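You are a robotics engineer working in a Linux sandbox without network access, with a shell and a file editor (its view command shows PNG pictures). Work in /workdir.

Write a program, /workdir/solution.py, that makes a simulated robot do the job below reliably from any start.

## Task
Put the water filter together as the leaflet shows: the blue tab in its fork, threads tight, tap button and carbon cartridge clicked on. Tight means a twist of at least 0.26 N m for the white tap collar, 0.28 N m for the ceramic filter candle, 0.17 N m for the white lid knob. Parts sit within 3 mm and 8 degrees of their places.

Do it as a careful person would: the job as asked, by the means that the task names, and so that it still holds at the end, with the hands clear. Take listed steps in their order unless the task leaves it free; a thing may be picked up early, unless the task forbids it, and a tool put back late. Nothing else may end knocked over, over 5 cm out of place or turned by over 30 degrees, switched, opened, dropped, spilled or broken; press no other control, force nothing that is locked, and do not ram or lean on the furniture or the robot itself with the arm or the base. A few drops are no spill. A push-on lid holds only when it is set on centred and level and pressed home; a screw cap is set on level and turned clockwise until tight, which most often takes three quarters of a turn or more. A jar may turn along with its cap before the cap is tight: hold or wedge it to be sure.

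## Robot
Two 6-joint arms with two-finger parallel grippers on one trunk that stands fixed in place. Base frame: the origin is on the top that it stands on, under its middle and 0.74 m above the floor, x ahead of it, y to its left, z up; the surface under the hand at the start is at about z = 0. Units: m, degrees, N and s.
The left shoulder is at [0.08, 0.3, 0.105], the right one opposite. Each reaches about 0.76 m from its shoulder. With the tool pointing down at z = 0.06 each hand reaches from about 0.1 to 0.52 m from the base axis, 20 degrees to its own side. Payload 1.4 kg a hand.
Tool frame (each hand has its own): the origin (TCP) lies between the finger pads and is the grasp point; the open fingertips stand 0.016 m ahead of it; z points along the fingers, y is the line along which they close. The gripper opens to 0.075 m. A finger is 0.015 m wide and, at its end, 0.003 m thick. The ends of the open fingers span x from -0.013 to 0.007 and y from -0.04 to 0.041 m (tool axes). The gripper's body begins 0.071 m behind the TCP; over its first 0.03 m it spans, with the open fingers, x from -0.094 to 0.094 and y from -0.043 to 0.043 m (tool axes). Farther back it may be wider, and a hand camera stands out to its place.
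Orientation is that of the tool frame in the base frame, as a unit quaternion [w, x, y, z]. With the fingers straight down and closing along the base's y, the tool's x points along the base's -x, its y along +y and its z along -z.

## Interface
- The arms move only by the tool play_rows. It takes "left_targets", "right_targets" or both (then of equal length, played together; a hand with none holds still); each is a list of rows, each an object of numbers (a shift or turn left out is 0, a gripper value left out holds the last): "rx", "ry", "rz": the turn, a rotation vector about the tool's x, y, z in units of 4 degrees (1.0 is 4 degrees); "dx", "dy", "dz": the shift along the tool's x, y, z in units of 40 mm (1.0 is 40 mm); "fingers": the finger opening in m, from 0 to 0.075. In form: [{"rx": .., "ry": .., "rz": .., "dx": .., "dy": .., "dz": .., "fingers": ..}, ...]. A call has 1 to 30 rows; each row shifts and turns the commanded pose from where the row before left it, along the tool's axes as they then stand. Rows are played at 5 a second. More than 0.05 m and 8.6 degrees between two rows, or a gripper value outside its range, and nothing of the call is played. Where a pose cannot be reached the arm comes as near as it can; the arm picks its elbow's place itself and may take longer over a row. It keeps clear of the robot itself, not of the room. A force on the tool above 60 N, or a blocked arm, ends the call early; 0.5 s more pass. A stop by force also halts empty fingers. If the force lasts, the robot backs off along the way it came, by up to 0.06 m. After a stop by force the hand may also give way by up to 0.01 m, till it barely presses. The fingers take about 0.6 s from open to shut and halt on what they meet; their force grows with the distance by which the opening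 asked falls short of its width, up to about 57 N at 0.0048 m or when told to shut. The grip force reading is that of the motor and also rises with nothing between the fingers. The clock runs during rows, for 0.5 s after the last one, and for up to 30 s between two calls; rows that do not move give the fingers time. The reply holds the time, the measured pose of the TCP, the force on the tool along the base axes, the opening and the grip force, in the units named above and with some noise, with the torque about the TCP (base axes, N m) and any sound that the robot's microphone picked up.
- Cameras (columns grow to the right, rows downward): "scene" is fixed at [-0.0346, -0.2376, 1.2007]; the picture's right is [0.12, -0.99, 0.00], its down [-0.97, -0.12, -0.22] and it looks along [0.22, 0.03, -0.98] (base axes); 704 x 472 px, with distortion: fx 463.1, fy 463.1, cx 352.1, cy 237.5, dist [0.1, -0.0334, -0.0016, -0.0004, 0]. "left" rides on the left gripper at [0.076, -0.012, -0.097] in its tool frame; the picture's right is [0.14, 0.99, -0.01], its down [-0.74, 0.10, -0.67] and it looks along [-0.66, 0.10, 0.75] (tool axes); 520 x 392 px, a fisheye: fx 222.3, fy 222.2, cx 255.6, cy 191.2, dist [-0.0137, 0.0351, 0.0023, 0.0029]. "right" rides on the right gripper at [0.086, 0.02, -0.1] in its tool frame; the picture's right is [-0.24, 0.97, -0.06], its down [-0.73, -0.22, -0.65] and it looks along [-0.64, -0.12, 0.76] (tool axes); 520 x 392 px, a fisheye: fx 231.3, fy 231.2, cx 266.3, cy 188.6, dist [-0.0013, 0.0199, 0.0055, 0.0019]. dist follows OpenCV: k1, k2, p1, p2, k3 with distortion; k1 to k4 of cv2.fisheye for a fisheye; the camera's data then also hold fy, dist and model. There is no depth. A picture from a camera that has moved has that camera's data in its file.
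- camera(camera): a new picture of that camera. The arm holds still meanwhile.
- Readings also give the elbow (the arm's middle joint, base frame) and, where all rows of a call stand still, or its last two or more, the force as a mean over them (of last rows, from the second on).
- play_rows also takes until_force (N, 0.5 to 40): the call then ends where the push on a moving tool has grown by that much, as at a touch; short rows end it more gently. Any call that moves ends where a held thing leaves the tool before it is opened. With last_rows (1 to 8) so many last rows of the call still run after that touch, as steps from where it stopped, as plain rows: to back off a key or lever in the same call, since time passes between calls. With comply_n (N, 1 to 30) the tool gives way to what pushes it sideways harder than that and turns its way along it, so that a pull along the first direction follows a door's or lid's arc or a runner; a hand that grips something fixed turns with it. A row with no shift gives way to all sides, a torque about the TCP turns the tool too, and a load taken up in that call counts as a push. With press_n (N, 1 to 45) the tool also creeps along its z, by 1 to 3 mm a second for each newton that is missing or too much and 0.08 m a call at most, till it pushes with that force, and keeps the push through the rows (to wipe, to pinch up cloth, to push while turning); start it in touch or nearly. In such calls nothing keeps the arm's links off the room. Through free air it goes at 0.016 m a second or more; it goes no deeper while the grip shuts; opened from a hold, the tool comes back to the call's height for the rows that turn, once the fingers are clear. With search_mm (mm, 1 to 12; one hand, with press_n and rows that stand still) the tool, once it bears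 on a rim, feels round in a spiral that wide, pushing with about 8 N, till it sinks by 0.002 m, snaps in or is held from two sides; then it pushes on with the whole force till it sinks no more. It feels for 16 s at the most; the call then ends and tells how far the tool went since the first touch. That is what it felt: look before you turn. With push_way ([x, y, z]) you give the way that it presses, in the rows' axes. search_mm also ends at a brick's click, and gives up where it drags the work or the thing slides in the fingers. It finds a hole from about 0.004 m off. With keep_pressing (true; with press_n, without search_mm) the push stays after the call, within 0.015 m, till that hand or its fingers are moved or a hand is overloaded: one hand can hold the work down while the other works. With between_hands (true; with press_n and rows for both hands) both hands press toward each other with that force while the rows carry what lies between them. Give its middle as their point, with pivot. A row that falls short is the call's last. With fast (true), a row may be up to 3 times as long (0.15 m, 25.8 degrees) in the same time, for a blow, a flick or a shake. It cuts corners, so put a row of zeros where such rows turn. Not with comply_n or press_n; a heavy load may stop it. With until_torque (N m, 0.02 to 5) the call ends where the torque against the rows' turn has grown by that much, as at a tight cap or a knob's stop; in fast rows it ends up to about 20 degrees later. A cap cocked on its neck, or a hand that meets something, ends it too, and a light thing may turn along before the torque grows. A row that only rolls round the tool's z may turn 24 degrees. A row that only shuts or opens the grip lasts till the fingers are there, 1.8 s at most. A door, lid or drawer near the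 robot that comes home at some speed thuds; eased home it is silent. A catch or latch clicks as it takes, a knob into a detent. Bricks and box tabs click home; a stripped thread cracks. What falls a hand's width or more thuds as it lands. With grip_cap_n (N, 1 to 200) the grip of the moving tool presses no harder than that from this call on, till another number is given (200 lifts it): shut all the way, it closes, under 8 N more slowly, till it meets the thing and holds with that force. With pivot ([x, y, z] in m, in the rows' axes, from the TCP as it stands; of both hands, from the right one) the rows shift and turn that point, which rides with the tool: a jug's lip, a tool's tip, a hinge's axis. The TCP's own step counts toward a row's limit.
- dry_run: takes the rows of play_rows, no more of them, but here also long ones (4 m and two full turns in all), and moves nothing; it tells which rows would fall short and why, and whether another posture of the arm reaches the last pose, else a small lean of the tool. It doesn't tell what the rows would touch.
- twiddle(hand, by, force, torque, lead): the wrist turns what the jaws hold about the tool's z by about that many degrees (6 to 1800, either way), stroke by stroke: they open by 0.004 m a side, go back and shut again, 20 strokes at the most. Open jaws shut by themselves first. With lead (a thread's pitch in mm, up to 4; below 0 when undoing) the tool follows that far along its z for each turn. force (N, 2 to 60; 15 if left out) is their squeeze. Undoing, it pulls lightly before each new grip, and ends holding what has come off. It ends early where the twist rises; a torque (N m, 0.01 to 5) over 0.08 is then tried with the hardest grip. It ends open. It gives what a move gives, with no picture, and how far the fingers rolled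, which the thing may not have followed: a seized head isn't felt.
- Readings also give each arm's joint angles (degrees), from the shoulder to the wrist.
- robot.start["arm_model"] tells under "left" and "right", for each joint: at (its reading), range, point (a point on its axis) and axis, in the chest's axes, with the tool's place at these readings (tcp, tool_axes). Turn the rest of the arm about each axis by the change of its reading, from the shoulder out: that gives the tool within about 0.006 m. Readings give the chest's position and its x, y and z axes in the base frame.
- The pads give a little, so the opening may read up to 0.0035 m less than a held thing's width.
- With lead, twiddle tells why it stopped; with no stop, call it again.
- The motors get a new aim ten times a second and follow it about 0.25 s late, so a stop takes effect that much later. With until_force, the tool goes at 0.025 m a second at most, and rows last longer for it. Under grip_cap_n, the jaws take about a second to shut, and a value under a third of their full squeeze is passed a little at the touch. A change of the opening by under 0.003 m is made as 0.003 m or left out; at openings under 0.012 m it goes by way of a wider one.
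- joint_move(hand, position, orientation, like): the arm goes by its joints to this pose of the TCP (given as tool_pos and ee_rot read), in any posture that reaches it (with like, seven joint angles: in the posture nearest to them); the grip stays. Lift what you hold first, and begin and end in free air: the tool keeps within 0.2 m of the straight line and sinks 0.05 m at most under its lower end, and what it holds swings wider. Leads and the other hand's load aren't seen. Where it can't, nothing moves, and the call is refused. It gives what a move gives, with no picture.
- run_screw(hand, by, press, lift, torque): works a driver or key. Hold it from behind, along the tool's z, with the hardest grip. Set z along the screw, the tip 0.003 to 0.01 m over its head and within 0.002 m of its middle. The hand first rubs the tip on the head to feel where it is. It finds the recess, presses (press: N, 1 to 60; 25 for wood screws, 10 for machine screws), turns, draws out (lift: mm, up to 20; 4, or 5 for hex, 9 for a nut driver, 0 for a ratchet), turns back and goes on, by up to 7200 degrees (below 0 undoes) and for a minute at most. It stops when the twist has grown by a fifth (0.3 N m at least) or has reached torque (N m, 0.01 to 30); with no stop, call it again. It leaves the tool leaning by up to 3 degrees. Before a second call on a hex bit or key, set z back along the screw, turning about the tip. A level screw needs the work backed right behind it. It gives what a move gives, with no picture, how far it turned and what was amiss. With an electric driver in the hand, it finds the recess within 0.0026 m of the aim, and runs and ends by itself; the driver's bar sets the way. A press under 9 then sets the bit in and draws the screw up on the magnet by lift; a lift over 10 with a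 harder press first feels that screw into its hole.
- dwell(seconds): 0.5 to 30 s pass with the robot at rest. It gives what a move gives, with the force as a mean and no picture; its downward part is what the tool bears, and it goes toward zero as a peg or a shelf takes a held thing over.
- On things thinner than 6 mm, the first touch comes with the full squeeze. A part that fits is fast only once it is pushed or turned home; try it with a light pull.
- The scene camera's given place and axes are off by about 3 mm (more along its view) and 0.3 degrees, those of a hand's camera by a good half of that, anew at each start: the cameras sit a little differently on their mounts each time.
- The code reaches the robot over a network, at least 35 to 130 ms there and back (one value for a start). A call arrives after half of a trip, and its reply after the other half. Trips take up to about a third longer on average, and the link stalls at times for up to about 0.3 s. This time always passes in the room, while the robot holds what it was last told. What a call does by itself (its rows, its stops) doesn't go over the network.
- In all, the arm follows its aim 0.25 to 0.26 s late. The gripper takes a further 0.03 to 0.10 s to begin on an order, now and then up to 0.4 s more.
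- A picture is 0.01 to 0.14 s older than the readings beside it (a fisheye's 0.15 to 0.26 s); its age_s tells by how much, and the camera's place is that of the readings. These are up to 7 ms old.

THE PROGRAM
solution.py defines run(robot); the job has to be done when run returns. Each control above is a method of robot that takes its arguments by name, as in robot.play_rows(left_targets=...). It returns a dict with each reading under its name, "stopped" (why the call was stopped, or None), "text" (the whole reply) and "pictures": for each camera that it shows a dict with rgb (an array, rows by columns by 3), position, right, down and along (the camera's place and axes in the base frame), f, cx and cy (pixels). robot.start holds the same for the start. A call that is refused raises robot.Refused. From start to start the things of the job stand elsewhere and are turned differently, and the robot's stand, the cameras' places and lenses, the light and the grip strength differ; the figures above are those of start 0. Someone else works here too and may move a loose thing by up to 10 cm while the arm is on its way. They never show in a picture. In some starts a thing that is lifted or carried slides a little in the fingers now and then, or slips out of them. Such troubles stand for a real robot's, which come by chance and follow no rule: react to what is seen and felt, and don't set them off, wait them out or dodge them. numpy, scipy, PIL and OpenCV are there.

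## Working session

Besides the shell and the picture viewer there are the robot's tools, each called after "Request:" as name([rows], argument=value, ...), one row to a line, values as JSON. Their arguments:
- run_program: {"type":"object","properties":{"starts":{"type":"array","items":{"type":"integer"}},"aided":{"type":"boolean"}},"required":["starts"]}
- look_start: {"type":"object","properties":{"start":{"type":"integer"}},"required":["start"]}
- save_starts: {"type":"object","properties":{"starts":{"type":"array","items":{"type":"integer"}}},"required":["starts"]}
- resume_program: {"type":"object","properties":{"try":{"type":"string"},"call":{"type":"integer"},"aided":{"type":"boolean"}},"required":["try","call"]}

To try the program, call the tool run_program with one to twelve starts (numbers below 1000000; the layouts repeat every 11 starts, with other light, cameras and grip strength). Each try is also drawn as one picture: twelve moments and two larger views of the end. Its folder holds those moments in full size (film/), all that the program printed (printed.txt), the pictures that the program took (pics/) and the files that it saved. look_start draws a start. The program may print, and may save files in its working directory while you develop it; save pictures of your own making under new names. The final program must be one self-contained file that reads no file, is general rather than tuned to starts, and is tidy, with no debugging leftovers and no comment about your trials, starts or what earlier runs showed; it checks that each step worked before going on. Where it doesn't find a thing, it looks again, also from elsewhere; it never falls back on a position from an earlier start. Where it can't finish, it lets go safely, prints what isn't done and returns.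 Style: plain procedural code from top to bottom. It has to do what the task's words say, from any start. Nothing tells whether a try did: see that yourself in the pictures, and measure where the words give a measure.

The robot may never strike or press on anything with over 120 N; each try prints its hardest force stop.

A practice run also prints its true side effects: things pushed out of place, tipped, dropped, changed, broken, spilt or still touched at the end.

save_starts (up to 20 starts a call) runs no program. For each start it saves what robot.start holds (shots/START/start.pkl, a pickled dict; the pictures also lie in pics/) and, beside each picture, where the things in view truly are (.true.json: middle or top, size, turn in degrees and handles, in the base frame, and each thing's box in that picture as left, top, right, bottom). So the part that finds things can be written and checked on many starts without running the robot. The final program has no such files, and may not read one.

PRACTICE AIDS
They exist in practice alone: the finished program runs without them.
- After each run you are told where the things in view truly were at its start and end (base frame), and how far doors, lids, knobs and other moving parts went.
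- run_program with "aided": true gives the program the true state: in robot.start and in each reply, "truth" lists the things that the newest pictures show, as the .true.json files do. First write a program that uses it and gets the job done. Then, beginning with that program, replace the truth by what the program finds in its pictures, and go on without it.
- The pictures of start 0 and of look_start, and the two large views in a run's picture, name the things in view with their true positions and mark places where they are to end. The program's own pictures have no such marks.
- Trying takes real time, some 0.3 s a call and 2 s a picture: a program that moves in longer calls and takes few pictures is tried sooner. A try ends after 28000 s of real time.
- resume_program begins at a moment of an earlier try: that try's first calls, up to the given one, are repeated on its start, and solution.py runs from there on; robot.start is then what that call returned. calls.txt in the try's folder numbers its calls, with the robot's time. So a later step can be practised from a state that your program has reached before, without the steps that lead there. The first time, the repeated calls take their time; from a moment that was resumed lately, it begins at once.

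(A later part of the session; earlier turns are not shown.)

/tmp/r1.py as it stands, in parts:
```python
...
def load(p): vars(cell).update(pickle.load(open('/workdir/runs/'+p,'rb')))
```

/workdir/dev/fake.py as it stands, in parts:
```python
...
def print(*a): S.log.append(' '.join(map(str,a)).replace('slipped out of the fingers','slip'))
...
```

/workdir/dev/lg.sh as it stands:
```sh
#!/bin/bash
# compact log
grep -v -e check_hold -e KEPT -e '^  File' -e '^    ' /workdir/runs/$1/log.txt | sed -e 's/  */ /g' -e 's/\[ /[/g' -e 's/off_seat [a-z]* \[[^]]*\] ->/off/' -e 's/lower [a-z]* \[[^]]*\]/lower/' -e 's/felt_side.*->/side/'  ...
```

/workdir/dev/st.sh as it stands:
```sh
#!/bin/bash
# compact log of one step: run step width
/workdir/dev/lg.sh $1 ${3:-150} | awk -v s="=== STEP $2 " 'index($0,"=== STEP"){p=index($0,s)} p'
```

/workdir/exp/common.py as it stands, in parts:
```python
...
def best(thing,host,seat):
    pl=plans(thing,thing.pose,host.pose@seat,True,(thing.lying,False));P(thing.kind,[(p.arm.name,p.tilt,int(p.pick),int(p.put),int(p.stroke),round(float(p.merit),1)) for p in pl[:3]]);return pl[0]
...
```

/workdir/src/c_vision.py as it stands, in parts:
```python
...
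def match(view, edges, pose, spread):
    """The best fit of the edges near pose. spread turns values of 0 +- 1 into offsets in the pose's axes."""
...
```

View /tmp/v.jpg

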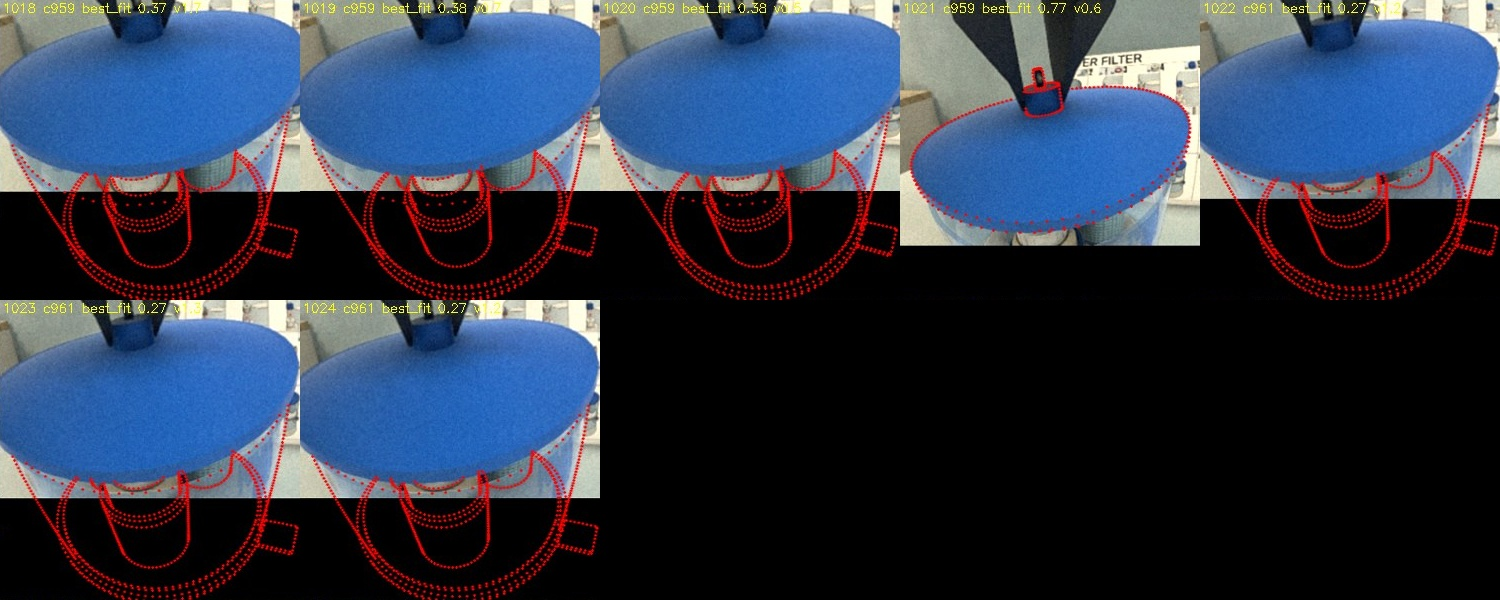

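```bash
cd /workdir && cat > /tmp/q1.py <<'EOF'
import pickle,re,glob,numpy as np,collections
for d in sorted(glob.glob('/workdir/runs/07[0124]_*')):
    try: F=pickle.load(open(d+'/fits.pkl','rb'))
    except Exception: continue
    L=open(d+'/log.txt').read().split('\n');kind='';calls={}
    for l in L:
        m=re.match(r"\[\d+\|\d+\] === STEP \d+ \('(\w+)",l)
        if m: kind=m[1]
        m=re.match(r"\[(\d+)\|\d+\] (off_seat|seat_check|  part)",l)
        if m: calls[int(m[1])]=kind
    S=collections.defaultdict(list);best={}
    for f in F:
        if f['who']=='locate' and f['call'] in calls: best.setdefault(f['call'],f['found'].score)
    for c,s in best.items(): S[calls[c]].append(s)
    print(d[-11:],' '.join(f'{k[:4]} {min(v):.2f}' for k,v in S.items()),'| lid',np.round(S['lid'],2)[:8])
EOF
python3 /tmp/q1.py
```

```text
070_start21 seal 0.63 spin 0.70 coll 0.46 butt 0.61 mine 0.55 carb 0.57 deck 0.51 wash 0.65 cand 0.50 slee 0.47 tank 0.29 lid 0.00 knob 0.59 | lid [0.56 0.5  0.52 0.54 0.  ]
070_start24 seal 0.64 spin 0.72 coll 0.50 butt 0.63 mine 0.57 carb 0.58 deck 0.60 wash 0.58 cand 0.54 slee 0.49 tank 0.46 lid 0.37 knob 0.55 | lid [0.43 0.43 0.37]
070_start25 seal 0.60 spin 0.65 coll 0.48 butt 0.61 mine 0.58 carb 0.60 deck 0.57 wash 0.52 cand 0.32 slee 0.48 tank 0.39 | lid []
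070_start30 seal 0.52 spin 0.66 coll 0.49 butt 0.58 mine 0.59 carb 0.56 deck 0.58 wash 0.54 cand 0.49 slee 0.47 tank 0.40 lid 0.36 knob 0.55 | lid [0.44 0.4  0.38 0.36]
071_start22 seal 0.63 spin 0.66 coll 0.53 butt 0.63 mine 0.53 carb 0.58 deck 0.58 wash 0.63 cand 0.48 slee 0.51 tank 0.50 lid 0.42 knob 0.54 | lid [0.47 0.48 0.46 0.46 0.47 0.42]
071_start26 seal 0.60 spin 0.66 coll 0.44 butt 0.58 mine 0.56 carb 0.54 deck 0.75 wash 0.52 cand 0.34 slee 0.44 | lid []
071_start27 seal 0.54 spin 0.61 coll 0.46 butt 0.61 mine 0.64 carb 0.59 deck 0.50 wash 0.65 cand 0.29 slee 0.44 tank 0.42 lid 0.00 knob 0.56 | lid [0.46 0.44 0.49 0.48 0.47 0.  ]
071_start28 seal 0.56 spin 0.68 coll 0.48 butt 0.54 mine 0.56 carb 0.51 deck 0.60 wash 0.49 cand 0.44 slee 0.45 | lid []
072_start37 seal 0.58 spin 0.66 coll 0.44 butt 0.55 mine 0.55 carb 0.53 deck 0.74 wash 0.61 cand 0.38 slee 0.43 tank 0.35 lid 0.37 knob 0.55 | lid [0.37 0.37 0.43]
072_start39 seal 0.52 spin 0.65 coll 0.47 butt 0.52 mine 0.58 carb 0.50 deck 0.67 wash 0.52 cand 0.27 slee 0.37 tank 0.33 lid 0.00 | lid [0.38 0.31 0.32 0.  ]
072_start47 seal 0.57 spin 0.64 coll 0.47 butt 0.61 mine 0.53 carb 0.58 deck 0.73 wash 0.58 cand 0.40 slee 0.47 tank 0.38 lid 0.00 knob 0.51 | lid [0.4  0.37 0.35 0.  ]
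074_start39 seal 0.52 spin 0.64 coll 0.46 butt 0.51 mine 0.58 carb 0.51 deck 0.63 wash 0.52 cand 0.37 slee 0.35 tank 0.37 lid 0.30 | lid [0.37 0.3  0.32]
074_start42 seal 0.57 spin 0.59 coll 0.52 butt 0.57 mine 0.60 carb 0.58 deck 0.56 wash 0.60 cand 0.36 slee 0.40 tank 0.48 lid 0.50 knob 0.59 | lid [0.54 0.55 0.5  0.51 0.55]
074_start44 seal 0.67 spin 0.69 coll 0.57 butt 0.61 mine 0.58 carb 0.63 deck 0.69 wash 0.64 cand 0.50 slee 0.52 tank 0.48 lid 0.17 knob 0.58 | lid [0.52 0.47 0.47 0.17]
074_start45 seal 0.53 spin 0.58 coll 0.53 butt 0.60 mine 0.53 carb 0.57 deck 0.55 wash 0.66 cand 0.42 slee 0.42 tank 0.36 lid 0.00 knob 0.51 | lid [0.44 0.33 0.37 0.36 0.  ]
074_start49 seal 0.52 spin 0.57 coll 0.45 butt 0.52 mine 0.60 carb 0.53 deck 0.46 wash 0.59 cand 0.49 slee 0.44 tank 0.32 lid 0.32 knob 0.48 | lid [0.51 0.5  0.53 0.49 0.32]
074_start52 seal 0.55 spin 0.69 coll 0.46 butt 0.59 mine 0.59 carb 0.57 deck 0.62 wash 0.55 cand 0.45 slee 0.47 tank 0.40 lid 0.34 knob 0.58 | lid [0.42 0.47 0.44 0.34]
```

```bash
cd /workdir && dev/st.sh 074_start46 16 250 | grep -v "examine\|look_at" | head -20; dev/st.sh 074_start46 5 150 | grep -v "examine\|look_at\|best_hand\|go_above\|^\S* off " | head -60
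```

```text
[1188|1958] === STEP 16 ('tank', 0)
[1188|1958] next_carry tank [388.9 62.7 111.3] -> (tank[426. 288. -1.] plan(left w180 t56 -20>60 sFalse m34) None)
tank: the left arm was stopped on its way
[1193|1972] >> left hand out of reach, approached as far as the arm can: row 1 (row 1: the arm can't take that pose from this posture; short by 0.0 m and 9.0 degrees)
[1278|2070] survey -> view missing ['tank']
[1288|2089] >> stopped in row 18 (left hand): the force on the tool passed its limit at 74 N (the readings are from after the stop); the commanded pose is now the measured one
[1316|2132] search tank view -> None [] true [(([187., 178., 72.]), 90, -1.0, [-0.013, 0.157])]
tank: no tank is to be seen
[450|713] === STEP 5 ('carbon', 0)
[450|713] next_carry carbon [387.2 65.9 67.6] -> (carbon[392. 544. -1.] plan(left w0 t8 40>60 sFalse m34) None)
[461|729] grip left carbon 0 -> None F[-0.5 -0.3 0. ] T[0.01, 0.01, 0.01] o47.3 z22.4
[473|747] lower -> 9.1 F[-1.2 0.4 4.5] T[-0.03, 0.02, -0.01] o47.3 z100.3
[473|747] side [0.4 -0.2]
[474|747] IN by readings [0.5 0.5 10.9 0.1 -0.1 -0.2]
[485|761] lower 5 -> 6.2 F[1.2 -1.2 5.9] T[0.05, 0.09, 0.02] o4.8 z117.3
[486|763] bear 20 0 moved [-2.3 1.6 -3.3] [0.6 1.1 0.2] F[-0.7 -0.2 18.8] T[0.02, 0.06, -0.04] o4.8 z114.0 [0. 1. 1. 3. 0. -0.]
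[487|764] bear 28 0 moved [-3.3 2. -5.7] [0.5 0.8 -0.1] F[-0.7 -0.1 24.5] T[0.03, 0.08, 0.0] o4.8 z108.3 [0. 2. 1. 4. 0. -0.]
[488|764] >> heard: snap | heard=snap
[488|766] bear 35 0 moved [-3.8 3.2 -7.5] [0.7 1.1 0.1] F[-2. 0.6 29.9] T[0.04, 0.16, -0.02] o4.4 z100.8 [0. 2. 2. 5. 0. -0.]
[491|768] seat_check left carbon [0. 0. 76.6] -> [-1.1 -2.9 5.2 19.3 -7. 0. ]
[494|772] seat_check left carbon [0. 0. 76.6] -> [2.1 -2.1 4.8 14.6 13.5 0. ]
[497|778] seat_check left carbon [0. 0. 76.6] -> [-0.1 0.1 -0.3 -0.2 0. -0. ]
[498|778] seat_check left carbon [0. 0. 76.6] -> [-3.2 -0.7 5.3 4.3 -21.3 0. ]
[501|785] seat_check left carbon [0. 0. 76.6] -> [2. -2. 4.6 15. 13.2 0. ]
[504|791] seat_check left carbon [0. 0. 76.6] -> [-0.1 0.1 -0.5 0. 0. 0. ]
[505|791] seat_check left carbon [0. 0. 76.6] -> [-3.3 -0.5 5.9 4.5 -20.8 0. ]
[508|798] seat_check left carbon [0. 0. 76.6] -> [1.8 -2. 4.5 15.5 13.2 0. ]
[511|804] seat_check left carbon [0. 0. 76.6] -> [-3.2 -0.6 5.4 3.9 -21.1 0. ]
[516|812] grip left carbon 0 -> None F[-1.4 0.4 0.3] T[-0.03, -0.01, -0.01] o49.3 z94.0
[517|813] take_off [0. 0. 76.6] [-3.2 -0.6 5.4 4.5 -20.8 0. ] -> None
carbon: the carbon did not sit well
[525|827] survey -> view missing []
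[532|842] lower -> 41.9 F[-1.1 0.4 3.6] T[-0.01, 0.01, -0.03] o47.3 z46.7
[535|844] set_down left [140. 60. -0.6] -80.0 -> None
[535|844] next_carry carbon [386.8 63.6 68.1] -> (carbon[138. 63. -1.] plan(left w0 t8 -80>60 sFalse m34) None)
[545|857] grip left carbon 0 -> None F[-0.1 -0.1 -0.1] T[0.01, -0.02, 0.0] o47.9 z22.4
[554|870] lower -> -2.7 F[2. -1.8 -0.9] T[0.02, 0.04, 0.0] o47.9 z88.1
[554|870] IN by readings [-0.6 -0.6 -3. -0.1 -0.6 0.3]
[564|882] lower 5 -> -0.7 F[0.9 -0.9 3.6] T[-0.02, 0.04, 0.0] o6.1 z110.5
[565|884] bear 20 0 moved [-1.5 0.7 -2.6] [0.3 0.6 0. ] F[-1.3 1. 20.1] T[0.04, 0.14, 0.02] o6.1 z107.9 [0. 1. 1. 3. 0. -0.]
[566|885] bear 28 0 moved [-2.1 1.1 -5. ] [0.5 0.7 -0. ] F[-0.6 0.2 24.9] T[0.05, 0.12, 0.0] o6.1 z102.9 [0. 2. 1. 4. 0. -0.]
[567|887] bear 35 0 moved [-0.7 0.6 -2.8] [-0. -0. 0.] F[-1.2 0.6 33.2] T[0.05, 0.18, 0.0] o6.1 z100.1 [0. 2. 2. 5. 0. -0.]
[568|889] bear 42 0 moved [-0.6 -0. -1.8] [-0.1 0.1 -0. ] F[-2.9 1.8 42.1] T[0.03, 0.27, -0.01] o6.1 z98.4 [0. 3. 2. 5. 0. -0.]
[569|890] bear 47.5 0 moved [-0.2 0.3 -0.8] [0.1 -0. 0. ] F[-3.5 2.5 47.1] T[0.09, 0.28, -0.05] o6.1 z97.6 [0. 3. 2. 6. 0. -0.]
[572|893] seat_check left carbon [0. 0. 76.6] -> [-0.5 -1.3 1.5 6.7 -2.6 -0. ]
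[575|897] seat_check left carbon [0. 0. 76.6] -> [2. -2.2 5.1 13.8 14.3 -0. ]
[578|902] seat_check left carbon [0. 0. 76.6] -> [-2.3 -0.3 4.3 3.9 -21.4 -0. ]
[586|914] lower 5 -> -0.4 F[0.8 -0.6 3.4] T[0.06, 0.03, -0.02] o6.1 z110.8
[587|916] bear 20 0 moved [-1.4 0.5 -2.7] [0.2 0.7 -0.1] F[-1.6 1.6 20.4] T[0.04, 0.1, 0.0] o6.1 z108.1 [0. 1. 1. 3. 0. 0.]
[588|918] bear 28 0 moved [-1.7 2. -5.7] [0.5 0.7 0. ] F[-1.2 0.5 24.5] T[0.08, 0.16, -0.05] o6.1 z102.4 [0. 2. 1. 4. 0. -0.]
[589|919] bear 35 0 moved [-0.9 0. -2.4] [0. -0. -0.] F[-2.2 1.5 33. ] T[0.11, 0.19, -0.01] o6.1 z100.0 [0. 2. 2. 4. 0. -0.]
[590|921] bear 42 0 moved [-0.7 0.6 -1.6] [-0. -0. 0.] F[-4. 2.8 41. ] T[0.12, 0.23, -0.02] o6.1 z98.4 [0. 3. 2. 5. 0. -0.]
[591|922] bear 47.5 0 moved [-0.4 0.1 -0.5] [-0.1 0. -0. ] F[-3.5 2.1 47.5] T[0.12, 0.22, -0.01] o6.1 z97.9 [0. 3. 2. 6. 0. -0.]
[594|925] seat_check left carbon [0. 0. 76.6] -> [0.2 -0. 0.4 -0.6 0.5 0. ]
[602|935] lower 5 -> -0.4 F[1.4 -1.1 3.6] T[0.05, 0.07, 0.01] o6.5 z110.8
[603|936] bear 20 0 moved [-1.6 0.6 -2.6] [0.5 0.7 -0.1] F[-1.7 1.6 19.3] T[0.03, 0.1, 0.0] o6.5 z108.2 [0. 1. 1. 3. 0. -0.]
[604|938] bear 28 0 moved [-1.7 1.8 -5.8] [0.4 0.8 0.1] F[-1. 0.5 24.8] T[0.08, 0.18, -0.03] o6.5 z102.4 [0. 2. 1. 4. 0. -0.]
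[605|940] bear 35 0 moved [-0.5 0.4 -2.6] [-0. -0.1 0. ] F[-1.5 0.6 34.2] T[0.1, 0.21, -0.01] o6.5 z99.8 [0. 2. 2. 5. 0. -0.]
[606|941] bear 42 0 moved [-0.9 0.3 -0.9] [-0. 0. 0.1] F[-1.7 0.7 42.2] T[0.08, 0.21, -0.02] o6.5 z98.8 [0. 3. 2. 6. 0. -0.]
[607|943] bear 47.5 0 moved [-0.5 -0.1 -1.4] [0.1 0.2 -0.2] F[-3.4 2.1 48.4] T[0.09, 0.28, 0.0] o6.5 z97.4 [0. 3. 2. 6. 0. -0.]
[610|945] seat_check left carbon [0. 0. 76.6] -> [-0.7 -2.2 5.1 19.4 -7.4 -0. ]
[613|949] seat_check left carbon [0. 0. 76.6] -> [2. -1.3 4.6 15. 13.4 -0. ]
[616|956] seat_check left carbon [0. 0. 76.6] -> [-2.2 -0.2 4.8 4.2 -21.6 -0. ]
[621|965] grip left carbon 0 -> None F[0.3 -0.5 0.6] T[0.01, -0.04, 0.01] o47.3 z94.8
[622|966] take_off [0. 0. 76.6] [-0.7 -1.3 4.8 15. -7.4 -0. ] -> None
carbon: the carbon did not sit well
[630|979] survey -> view missing []
[634|992] lower -> 45.8 F[-0.4 1.8 5.5] T[0.02, -0.03, 0.04] o47.3 z52.9
```

View /workdir/runs/074_start46/film.png

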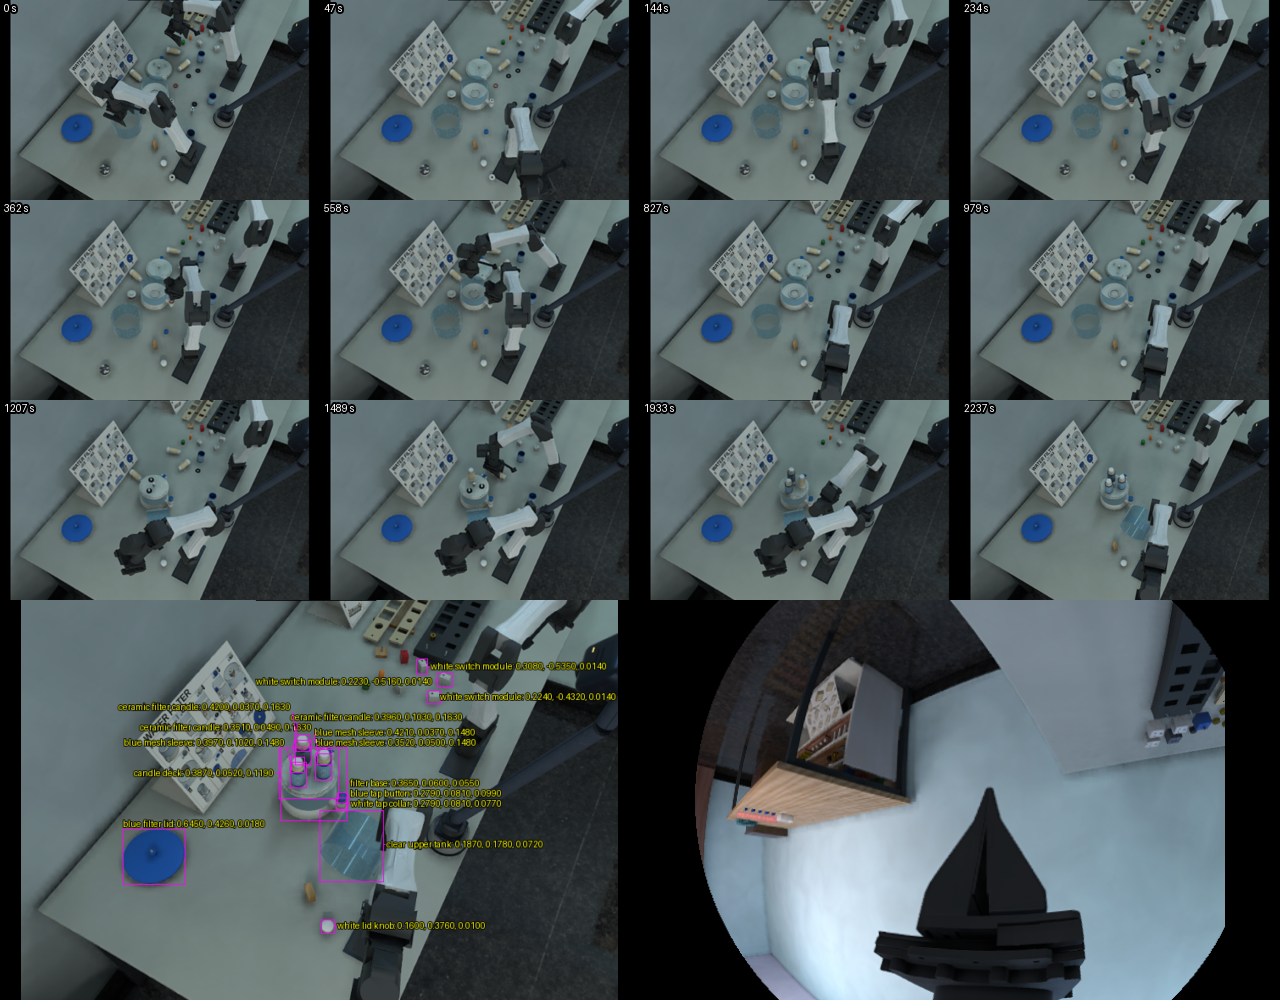

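```bash
cd /workdir && ls && wc src/*.py && ls runs | tail -12 && free -m
```

```text
__pycache__
dev
exp
old
pics
runs
shots
solution.py
src
start0
    92    341   2584 src/a_geom.py
   124    920   6861 src/b_bodies.py
   172   1230   9111 src/c_vision.py
    91    922   5805 src/d_shapes.py
   120    869   6287 src/e_arm.py
   252   1706  12693 src/f_motion.py
   155    963   7454 src/g_look.py
   371   2775  20504 src/h_scene.py
   256   2123  15206 src/i_plan.py
    99    720   5664 src/i_search.py
   179    999   7912 src/j_hands.py
   370   2542  18661 src/k_build.py
    97    393   3325 src/z_run.py
  2378  16503 122067 total
072_start39
072_start47
073_start39
073_start47
074_start39
074_start40
074_start42
074_start44
074_start45
074_start46
074_start49
074_start52
               total        used        free      shared  buff/cache   available
Mem:            3983         336        3135          13         751        3647
Swap:              0           0           0
```

```bash
cd /workdir && cat src/b_bodies.py src/c_vision.py
```

```text
# ---------------------------------------------------------------- shapes: lists of bodies

FAR = 60.0  # distances to a shape are known up to this
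PITCH = 2.0  # of the table's map
MAP = np.stack(np.meshgrid(np.arange(-80, 800, PITCH), np.arange(-860, 920, PITCH), 0.0, indexing="ij"), -1)[:, :, 0]
COARSE_MAP = cv2.resize(MAP, None, fx=0.1, fy=0.1, interpolation=cv2.INTER_AREA)


def circle(radius, height, count):
    angles = np.arange(count) * 2 * np.pi / count
    return np.stack([radius * np.cos(angles), radius * np.sin(angles), np.full(count, float(height))], 1)


def lathe(profile, x=0.0, y=0.0, clear=False):
    """A body of revolution. profile: its corners, clockwise from the top; each a radius, a height, and the
    weight of that edge where it shows as a crease and not as a contour."""
    corners = np.array(profile, float)
    (radius, top), bottom = corners[:, :2].max(0), corners[:, 1].min()
    grid = np.zeros((int((top - bottom + 2 * FAR) * 5) + 2, int((radius + FAR) * 5) + 2), np.uint8)
    cv2.fillPoly(grid, [np.round((corners[:, :2] + (0, FAR - bottom)) * 5).astype(np.int32)], 1)
    outside, within = (cv2.distanceTransform(mask, cv2.DIST_L2, 5) for mask in (1 - grid, grid))
    return {"corners": corners, "grid": (outside - np.maximum(within - 1, 0)) / 5, "pose": shift(x, y), "clear": clear,
            "low": np.array([-radius, -radius, bottom]), "high": np.array([radius, radius, top]),
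            "points": np.concatenate([circle(r, z, 20) for r, z, _ in corners])}


def post(x, y, radius, top, bottom=0.0):
    return lathe([(0, top, 0), (radius, top, 1), (radius, bottom, 1), (0, bottom, 0)], x, y)


def hull(corners, weight=1.0):
    """A convex body with these corners; its sharp edges count with this weight."""
    corners = np.array(corners, float)
    body = ConvexHull(corners)
    lines = [corners[np.delete(face, k)] for i, face in enumerate(body.simplices)
             for k, j in enumerate(body.neighbors[i])
             if j > i and weight and body.equations[i, :3] @ body.equations[j, :3] < 0.9]
    return {"planes": np.unique(body.equations.round(5), axis=0), "lines": lines, "weight": weight, "points": corners,
            "pose": np.eye(4), "clear": False, "low": corners.min(0), "high": corners.max(0)}


def box(xs, ys, zs, weight=1.0):
    return hull([(x, y, z) for x in xs for y in ys for z in zs], weight)


def heap(area, height, slope=0.0):
    """A body of this height that covers an area of the table's map, and leans away from the robot by this slope."""
    pose = np.eye(4)
    pose[0, 2] = slope
    return {"map": cv2.distanceTransform(np.uint8(~area), cv2.DIST_L2, 5).clip(0, 999) * PITCH, "pose": pose, "clear": True,
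            "low": MAP[0, 0] - 20 * UP, "high": MAP[-1, -1] + height * UP}


def placed(shape, pose):
    return [dict(body, pose=pose @ body["pose"]) for body in shape]


def distances(shape, points, most=FAR):
    """How far each point lies outside the shape, up to most."""
    flat = points.reshape(-1, 3)
    nearest = np.full(len(flat), most)
    for body in shape:
        size = size_of(body["pose"])
        middle = apply(body["pose"], (body["low"] + body["high"]) / 2)
        near = np.flatnonzero(np.abs(flat[:, 1] - middle[1]) < size * norm(body["high"] - body["low"]) / 2 + most)
        local = apply(inv(body["pose"]), flat[near])
        within = np.all((local > body["low"] - most) & (local < body["high"] + most), -1)
        near, local = near[within], local[within]
        if "planes" in body:
            found = (local @ body["planes"][:, :3].T + body["planes"][:, 3]).max(1)
        elif "map" in body:
            cells = ((local[:, :2] - body["low"][:2]) / PITCH + 0.5).astype(int).clip(0, np.array(body["map"].shape) - 1)
            found = np.maximum(body["map"][cells[:, 0], cells[:, 1]], local[:, 2] - body["high"][2])
        else:
            cells = (np.stack([local[:, 2] - body["low"][2] + FAR, np.hypot(local[:, 0], local[:, 1])]) * 5 + 0.5).astype(int)
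            found = body["grid"].take(np.ravel_multi_index(cells, body["grid"].shape, mode="clip"))
        found = np.maximum(found, 0.4 * found + 5) if body.get("guarded") else found  # the robot itself keeps off it
        nearest[near] = np.minimum(nearest[near], found * size)
    return nearest.reshape(points.shape[:-1])


def body_outline(body, eye, spacing):
    """Pieces of a body's edges and flanks as seen from eye: each its points, directions and weight."""
    lines = [(a, b, body["weight"]) for a, b in body.get("lines", [])]
    corners = body.get("corners", np.zeros((0, 3)))
    facing = np.arctan2(eye[1], eye[0])
    for (r0, z0, _), (r, z, weight), (r2, z2, _) in zip(np.roll(corners, 1, 0), corners, np.roll(corners, -1, 0)):
        if r > 0:
            out = apply(spin("z", np.degrees(facing)), circle(1, 0, int(np.clip(2 * np.pi * r / spacing, 10, 120))))
            before, after = ((out @ eye - r) * fall + (eye[2] - z) * run for fall, run in ((z0 - z, r - r0), (z - z2, r2 - r)))
            weights = np.where(before * after < 0, 1.0, weight)
            yield (r * out + z * UP)[weights > 0], np.cross(UP, out)[weights > 0], weights[weights > 0]
        if z - z2 > 0.5 and max(r, r2) > 0:
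            cosine = (r + (r2 - r) * (eye[2] - z) / (z2 - z)) / max(np.hypot(*eye[:2]), 1e-6)
            for a in (facing + np.arccos(cosine) * side for side in (1, -1) if abs(cosine) < 1):
                out = np.array([np.cos(a), np.sin(a), 0.0])
                lines.append((r * out + z * UP, r2 * out + z2 * UP, 1.0))
    for a, b, weight in lines:
        count = int(norm(b - a) / spacing + 0.3)
        yield (a + (np.arange(count)[:, None] + 0.5) / max(count, 1) * (b - a),
               np.tile((b - a) / norm(b - a), (count, 1)), weight)


def outline(shape, eye, pitch):
    """Points on the shape's edges and flanks, pitch apart as seen from eye, with directions and weights."""
    points, ways, weights = [], [], []
    for body in shape:
        local = apply(inv(body["pose"]), eye)
        for piece, way, weight in body_outline(body, local, pitch * norm(local - (body["low"] + body["high"]) / 2)):
            points.append(apply(body["pose"], piece))
            ways.append(way @ body["pose"][:3, :3].T)
            weights.append(np.ones(len(piece)) * weight)
    return np.concatenate(points), np.concatenate(ways), np.concatenate(weights)


def hidden(screen, points, eye, length=330):
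    """Which points the screen, a shape, hides from eye."""
    length = min(norm(points - eye).max(initial=0) - 25, length)
    steps = np.r_[0.7, 1.3, np.arange(2.0, 30.0, 1.4), np.arange(30.0, length, 3.0)]
    rays = (eye - points) / norm(eye - points)[:, None]
    along = points[:, None] + rays[:, None] * steps[:, None]
    return (distances([body for body in screen if not body["clear"]], along, 0.0) < -0.15).any(1)


# ---------------------------------------------------------------- pictures and edge fitting

def to_pixels(view, points):
    """Pixels of points that are given in the camera's axes."""
    k = view.dist
    x, y, z = points[..., 0], points[..., 1], points[..., 2]
    if view.model == "fisheye":
        r = np.hypot(x, y) + 1e-12
        a = np.minimum(np.arctan2(r, z), 1.5)
        gain = a * (1 + a ** 2 * (k[0] + a ** 2 * (k[1] + a ** 2 * (k[2] + a ** 2 * k[3])))) / r
        u, v = x * gain, y * gain
    else:
        x, y = x / np.maximum(z, 1), y / np.maximum(z, 1)
        r2 = np.minimum(x * x + y * y, 2.0)
        gain = 1 + r2 * (k[0] + r2 * (k[1] + r2 * k[4]))
        u = x * gain + 2 * k[2] * x * y + k[3] * (r2 + 2 * x * x)
        v = y * gain + k[2] * (r2 + 2 * y * y) + 2 * k[3] * x * y
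    return np.stack([view.f * u + view.cx, view.fy * v + view.cy], -1)


def sample(image, pixels):
    flat = pixels.reshape(-1, pixels.shape[-2], 2).astype(np.float32, copy=False)
    return cv2.remap(image, flat, None, cv2.INTER_LINEAR).reshape(pixels.shape[:-1] + image.shape[2:])


def camera_pose(picture):
    pose = shift(*np.array(picture["position"]) * 1000)
    axes = np.array([picture["right"], picture["down"], picture["along"]]).T
    pose[:3, :3] = Rotation.from_matrix(axes).as_matrix()
    return pose


def gradients(image):
    """The edges' power at each pixel, and that power as a vector at twice their angle."""
    smooth = cv2.GaussianBlur(image, (0, 0), 1.0)
    gx, gy = (cv2.Sobel(smooth, -1, *order, scale=0.125) for order in ((1, 0), (0, 1)))
    xx, yy, xy = (cv2.transform(a * b, np.ones((1, image.shape[2]))) for a, b in ((gx, gx), (gy, gy), (gx, gy)))
    return xx + yy, np.stack([xx - yy, 2 * xy], -1)


def edge_field(image, valid, noise):
    power, doubled = gradients(image)
    return (doubled * (valid / (power + (3 * noise) ** 2))[..., None]).astype(np.float32)


def prepare(picture):
    """A view: the picture with its camera's pose, its valid area and its edge directions."""
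    view = SimpleNamespace(**{key: picture[key] for key in ("f", "fy", "cx", "cy", "dist", "model")})
    view.pose, view.arm = camera_pose(picture), None
    rgb = picture["rgb"].astype(np.float32)
    view.valid = np.ones(rgb.shape[:2], np.uint8)
    if view.model == "fisheye":
        v, u = np.indices(view.valid.shape)
        radius = np.hypot(u - view.cx, v - view.cy)
        lit = cv2.blur(rgb.max(2), (3, 3)) > 25
        view.valid = (radius < np.percentile(radius[lit], 99.9) - 5).astype(np.uint8)
    view.valid[:3] = view.valid[-3:] = view.valid[:, :3] = view.valid[:, -3:] = 0
    view.rgb = rgb / np.percentile(rgb[view.valid > 0], 85, axis=0).astype(np.float32)
    grey = view.rgb.mean(2, keepdims=True)
    view.image = np.concatenate([grey, view.rgb - grey], 2)
    view.noise = max(float(np.sqrt(np.percentile(gradients(view.image)[0][view.valid > 0], 35))), 0.002)
    view.field = edge_field(view.image, view.valid, view.noise)
    return view


def visible_edges(view, shape, pose, screen):
    """The shape's edges that are hidden neither by itself nor by the screen."""
    points, ways, weights = outline(shape, apply(inv(pose), view.pose[:3, 3]), 3.5 / view.f)
    seen = ~hidden(placed(shape, pose) + screen, apply(pose, points), view.pose[:3, 3])
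    return points[seen], ways[seen], weights[seen]


def project(view, pose, points, ways):
    """Pixels of these edge points and the edges' normals there."""
    frame = inv(view.pose) @ pose
    pixels = to_pixels(view, apply(frame, points))
    along = to_pixels(view, apply(frame, points + ways * 0.1)) - pixels
    along /= norm(along)[:, None] + 1e-12
    return pixels, np.stack([-along[:, 1], along[:, 0]], 1)


def edge_scores(field, pixels, normals, weights):
    """How well edges at these pixels (last axis but one) agree with the picture: 0 by chance, 1 at best."""
    doubled = np.stack([normals[:, 0] ** 2 - normals[:, 1] ** 2, 2 * normals[:, 0] * normals[:, 1]], 1)
    found = sample(field, pixels).reshape(pixels.shape[:-2] + (-1,))
    return found @ (doubled * weights[:, None]).ravel() / (weights.sum() + 1e-9)


def agreement(view, edges, pose):
    """How well those of the edges that lie in the picture agree with it."""
    if not len(edges[0]):
        return 0.0
    pixels, normals = project(view, pose, *edges[:2])
    return float(edge_scores(view.field, pixels[None], normals, edges[2] * sample(view.valid, pixels[None])[0])[0])


def edge_offsets(view, pixels, normals, reach):
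    """For each point, how far along its normal the picture's edge lies, and how clear that edge is."""
    across = np.arange(-reach - 1.5, reach + 1.51, 0.25)
    along = np.stack([normals[:, 1], -normals[:, 0]], 1)
    strip = sum(sample(view.image, (pixels + along * t)[:, None] + normals[:, None] * across[:, None])
                for t in (-1.5, -0.5, 0.5, 1.5)) / 4
    slope = norm(ndimage.gaussian_filter1d(strip, 2.4, axis=1, order=1, mode="nearest")) * 4
    clear = slope ** 2 / (slope ** 2 + (4 * view.noise) ** 2)
    peak = (slope >= np.roll(slope, 1, 1)) & (slope > np.roll(slope, -1, 1)) & (np.abs(across) <= reach)
    merit = peak * np.sqrt(slope) * clear * np.exp(-0.5 * (across / (0.6 * reach)) ** 2)
    rows, best = np.arange(len(pixels)), np.clip(merit.argmax(1), 1, len(across) - 2)
    low, mid, high = slope[rows, best - 1], slope[rows, best], slope[rows, best + 1]
    offsets = across[best] + 0.125 * np.clip((high - low) / (2 * mid - low - high + 1e-12), -1, 1)
    return offsets, clear[rows, best] * peak[rows, best] * (sample(view.valid, pixels[None])[0] > 0)


def pixel_slopes(view, pose, spread, values, points):
    frame = inv(view.pose) @ pose
    return slopes_of(lambda v: to_pixels(view, apply(frame @ nudge(spread @ v), points)), values)


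def refine(view, edges, pose, spread, values, reaches):
    """Draws the edges onto the picture's edges, starting from these values."""
    points, ways, weights = edges
    for reach in reaches:
        pixels, normals = project(view, pose @ nudge(spread @ values), points, ways)
        offsets, clear = edge_offsets(view, pixels, normals, reach)
        slopes = np.einsum("ni,nik->nk", normals, pixel_slopes(view, pose, spread, values, points))
        step = np.zeros(len(values))
        for width in (1.0, 0.5, 0.3, 0.3):
            trust = clear * weights / (1 + ((offsets - slopes @ step) / (width * reach)) ** 2) ** 2
            trust *= 3 / (1 + trust.sum() / 60)
            information = slopes.T @ (slopes * trust[:, None]) + np.eye(len(values))
            step = np.linalg.solve(information, slopes.T @ (trust * offsets) - values)
        values = values + step
    found = pose @ nudge(spread @ values)
    return SimpleNamespace(pose=found, values=values, doubt=inv(information), score=agreement(view, edges, found))


def match(view, edges, pose, spread):
    """The best fit of the edges near pose. spread turns values of 0 +- 1 into offsets in the pose's axes."""
    points, ways, weights = edges
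    count = spread.shape[1]
    pixels, normals = project(view, pose, points, ways)
    some = np.flatnonzero(sample(view.valid, pixels[None])[0] > 0) if len(points) else []
    if len(some) < 12:
        return SimpleNamespace(pose=pose, values=np.zeros(count), doubt=np.eye(count), score=0.0)
    some = some[::len(some) // 200 + 1]
    rng = np.random.default_rng(0)
    slopes = pixel_slopes(view, pose, spread, np.zeros(count), points[some]).reshape(-1, count)
    metric = np.linalg.cholesky(slopes.T @ slopes / len(some) + 1e-6 * np.eye(count))
    guesses = rng.normal(size=(int(np.clip(25 * (metric ** 2).sum(), 300, 8000)), count)) * 1.3
    for blur, keep in ((2.5, 60), (2.0, 40), (1.2, 25), (0.5, 5)):
        moved = pixels[some] + (guesses @ slopes.T).reshape(len(guesses), -1, 2)
        field = cv2.GaussianBlur(view.field, (0, 0), blur)
        merit = edge_scores(field, moved, normals[some], weights[some]) - 0.003 * (guesses ** 2).sum(1)
        guesses, best = guesses[np.argsort(-merit)], []
        while len(guesses) and len(best) < keep:
            best.append(guesses[0])
            guesses = guesses[norm((guesses - guesses[0]) @ metric) > max(blur, 1.5)]
        scatter = np.linalg.cholesky(inv(2 * np.eye(count) + metric @ metric.T * (1.2 / blur) ** 2))
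        guesses = np.concatenate([best, np.repeat(best, 40, 0) + rng.normal(size=(len(best) * 40, count)) @ scatter.T])
    fits = [refine(view, edges, pose, spread, values, (4, 3, 2.5, 2, 1.5)) for values in best]
    return max(fits, key=lambda found: found.score - 0.004 * found.values @ found.values)


def fit(view, shape, pose, spread, screen):
    """Fits the shape to the view; once more with fresh edges if it lay far from pose."""
    spread = np.diag(spread) if np.ndim(spread) == 1 else spread
    found = match(view, visible_edges(view, shape, pose, screen), pose, spread)
    edges = visible_edges(view, shape, found.pose, screen)
    if found.score > 0.1 and len(edges[0]) > 12:
        found = refine(view, edges, pose, spread, found.values, (3, 2, 1.5, 1.5))
    return found
```

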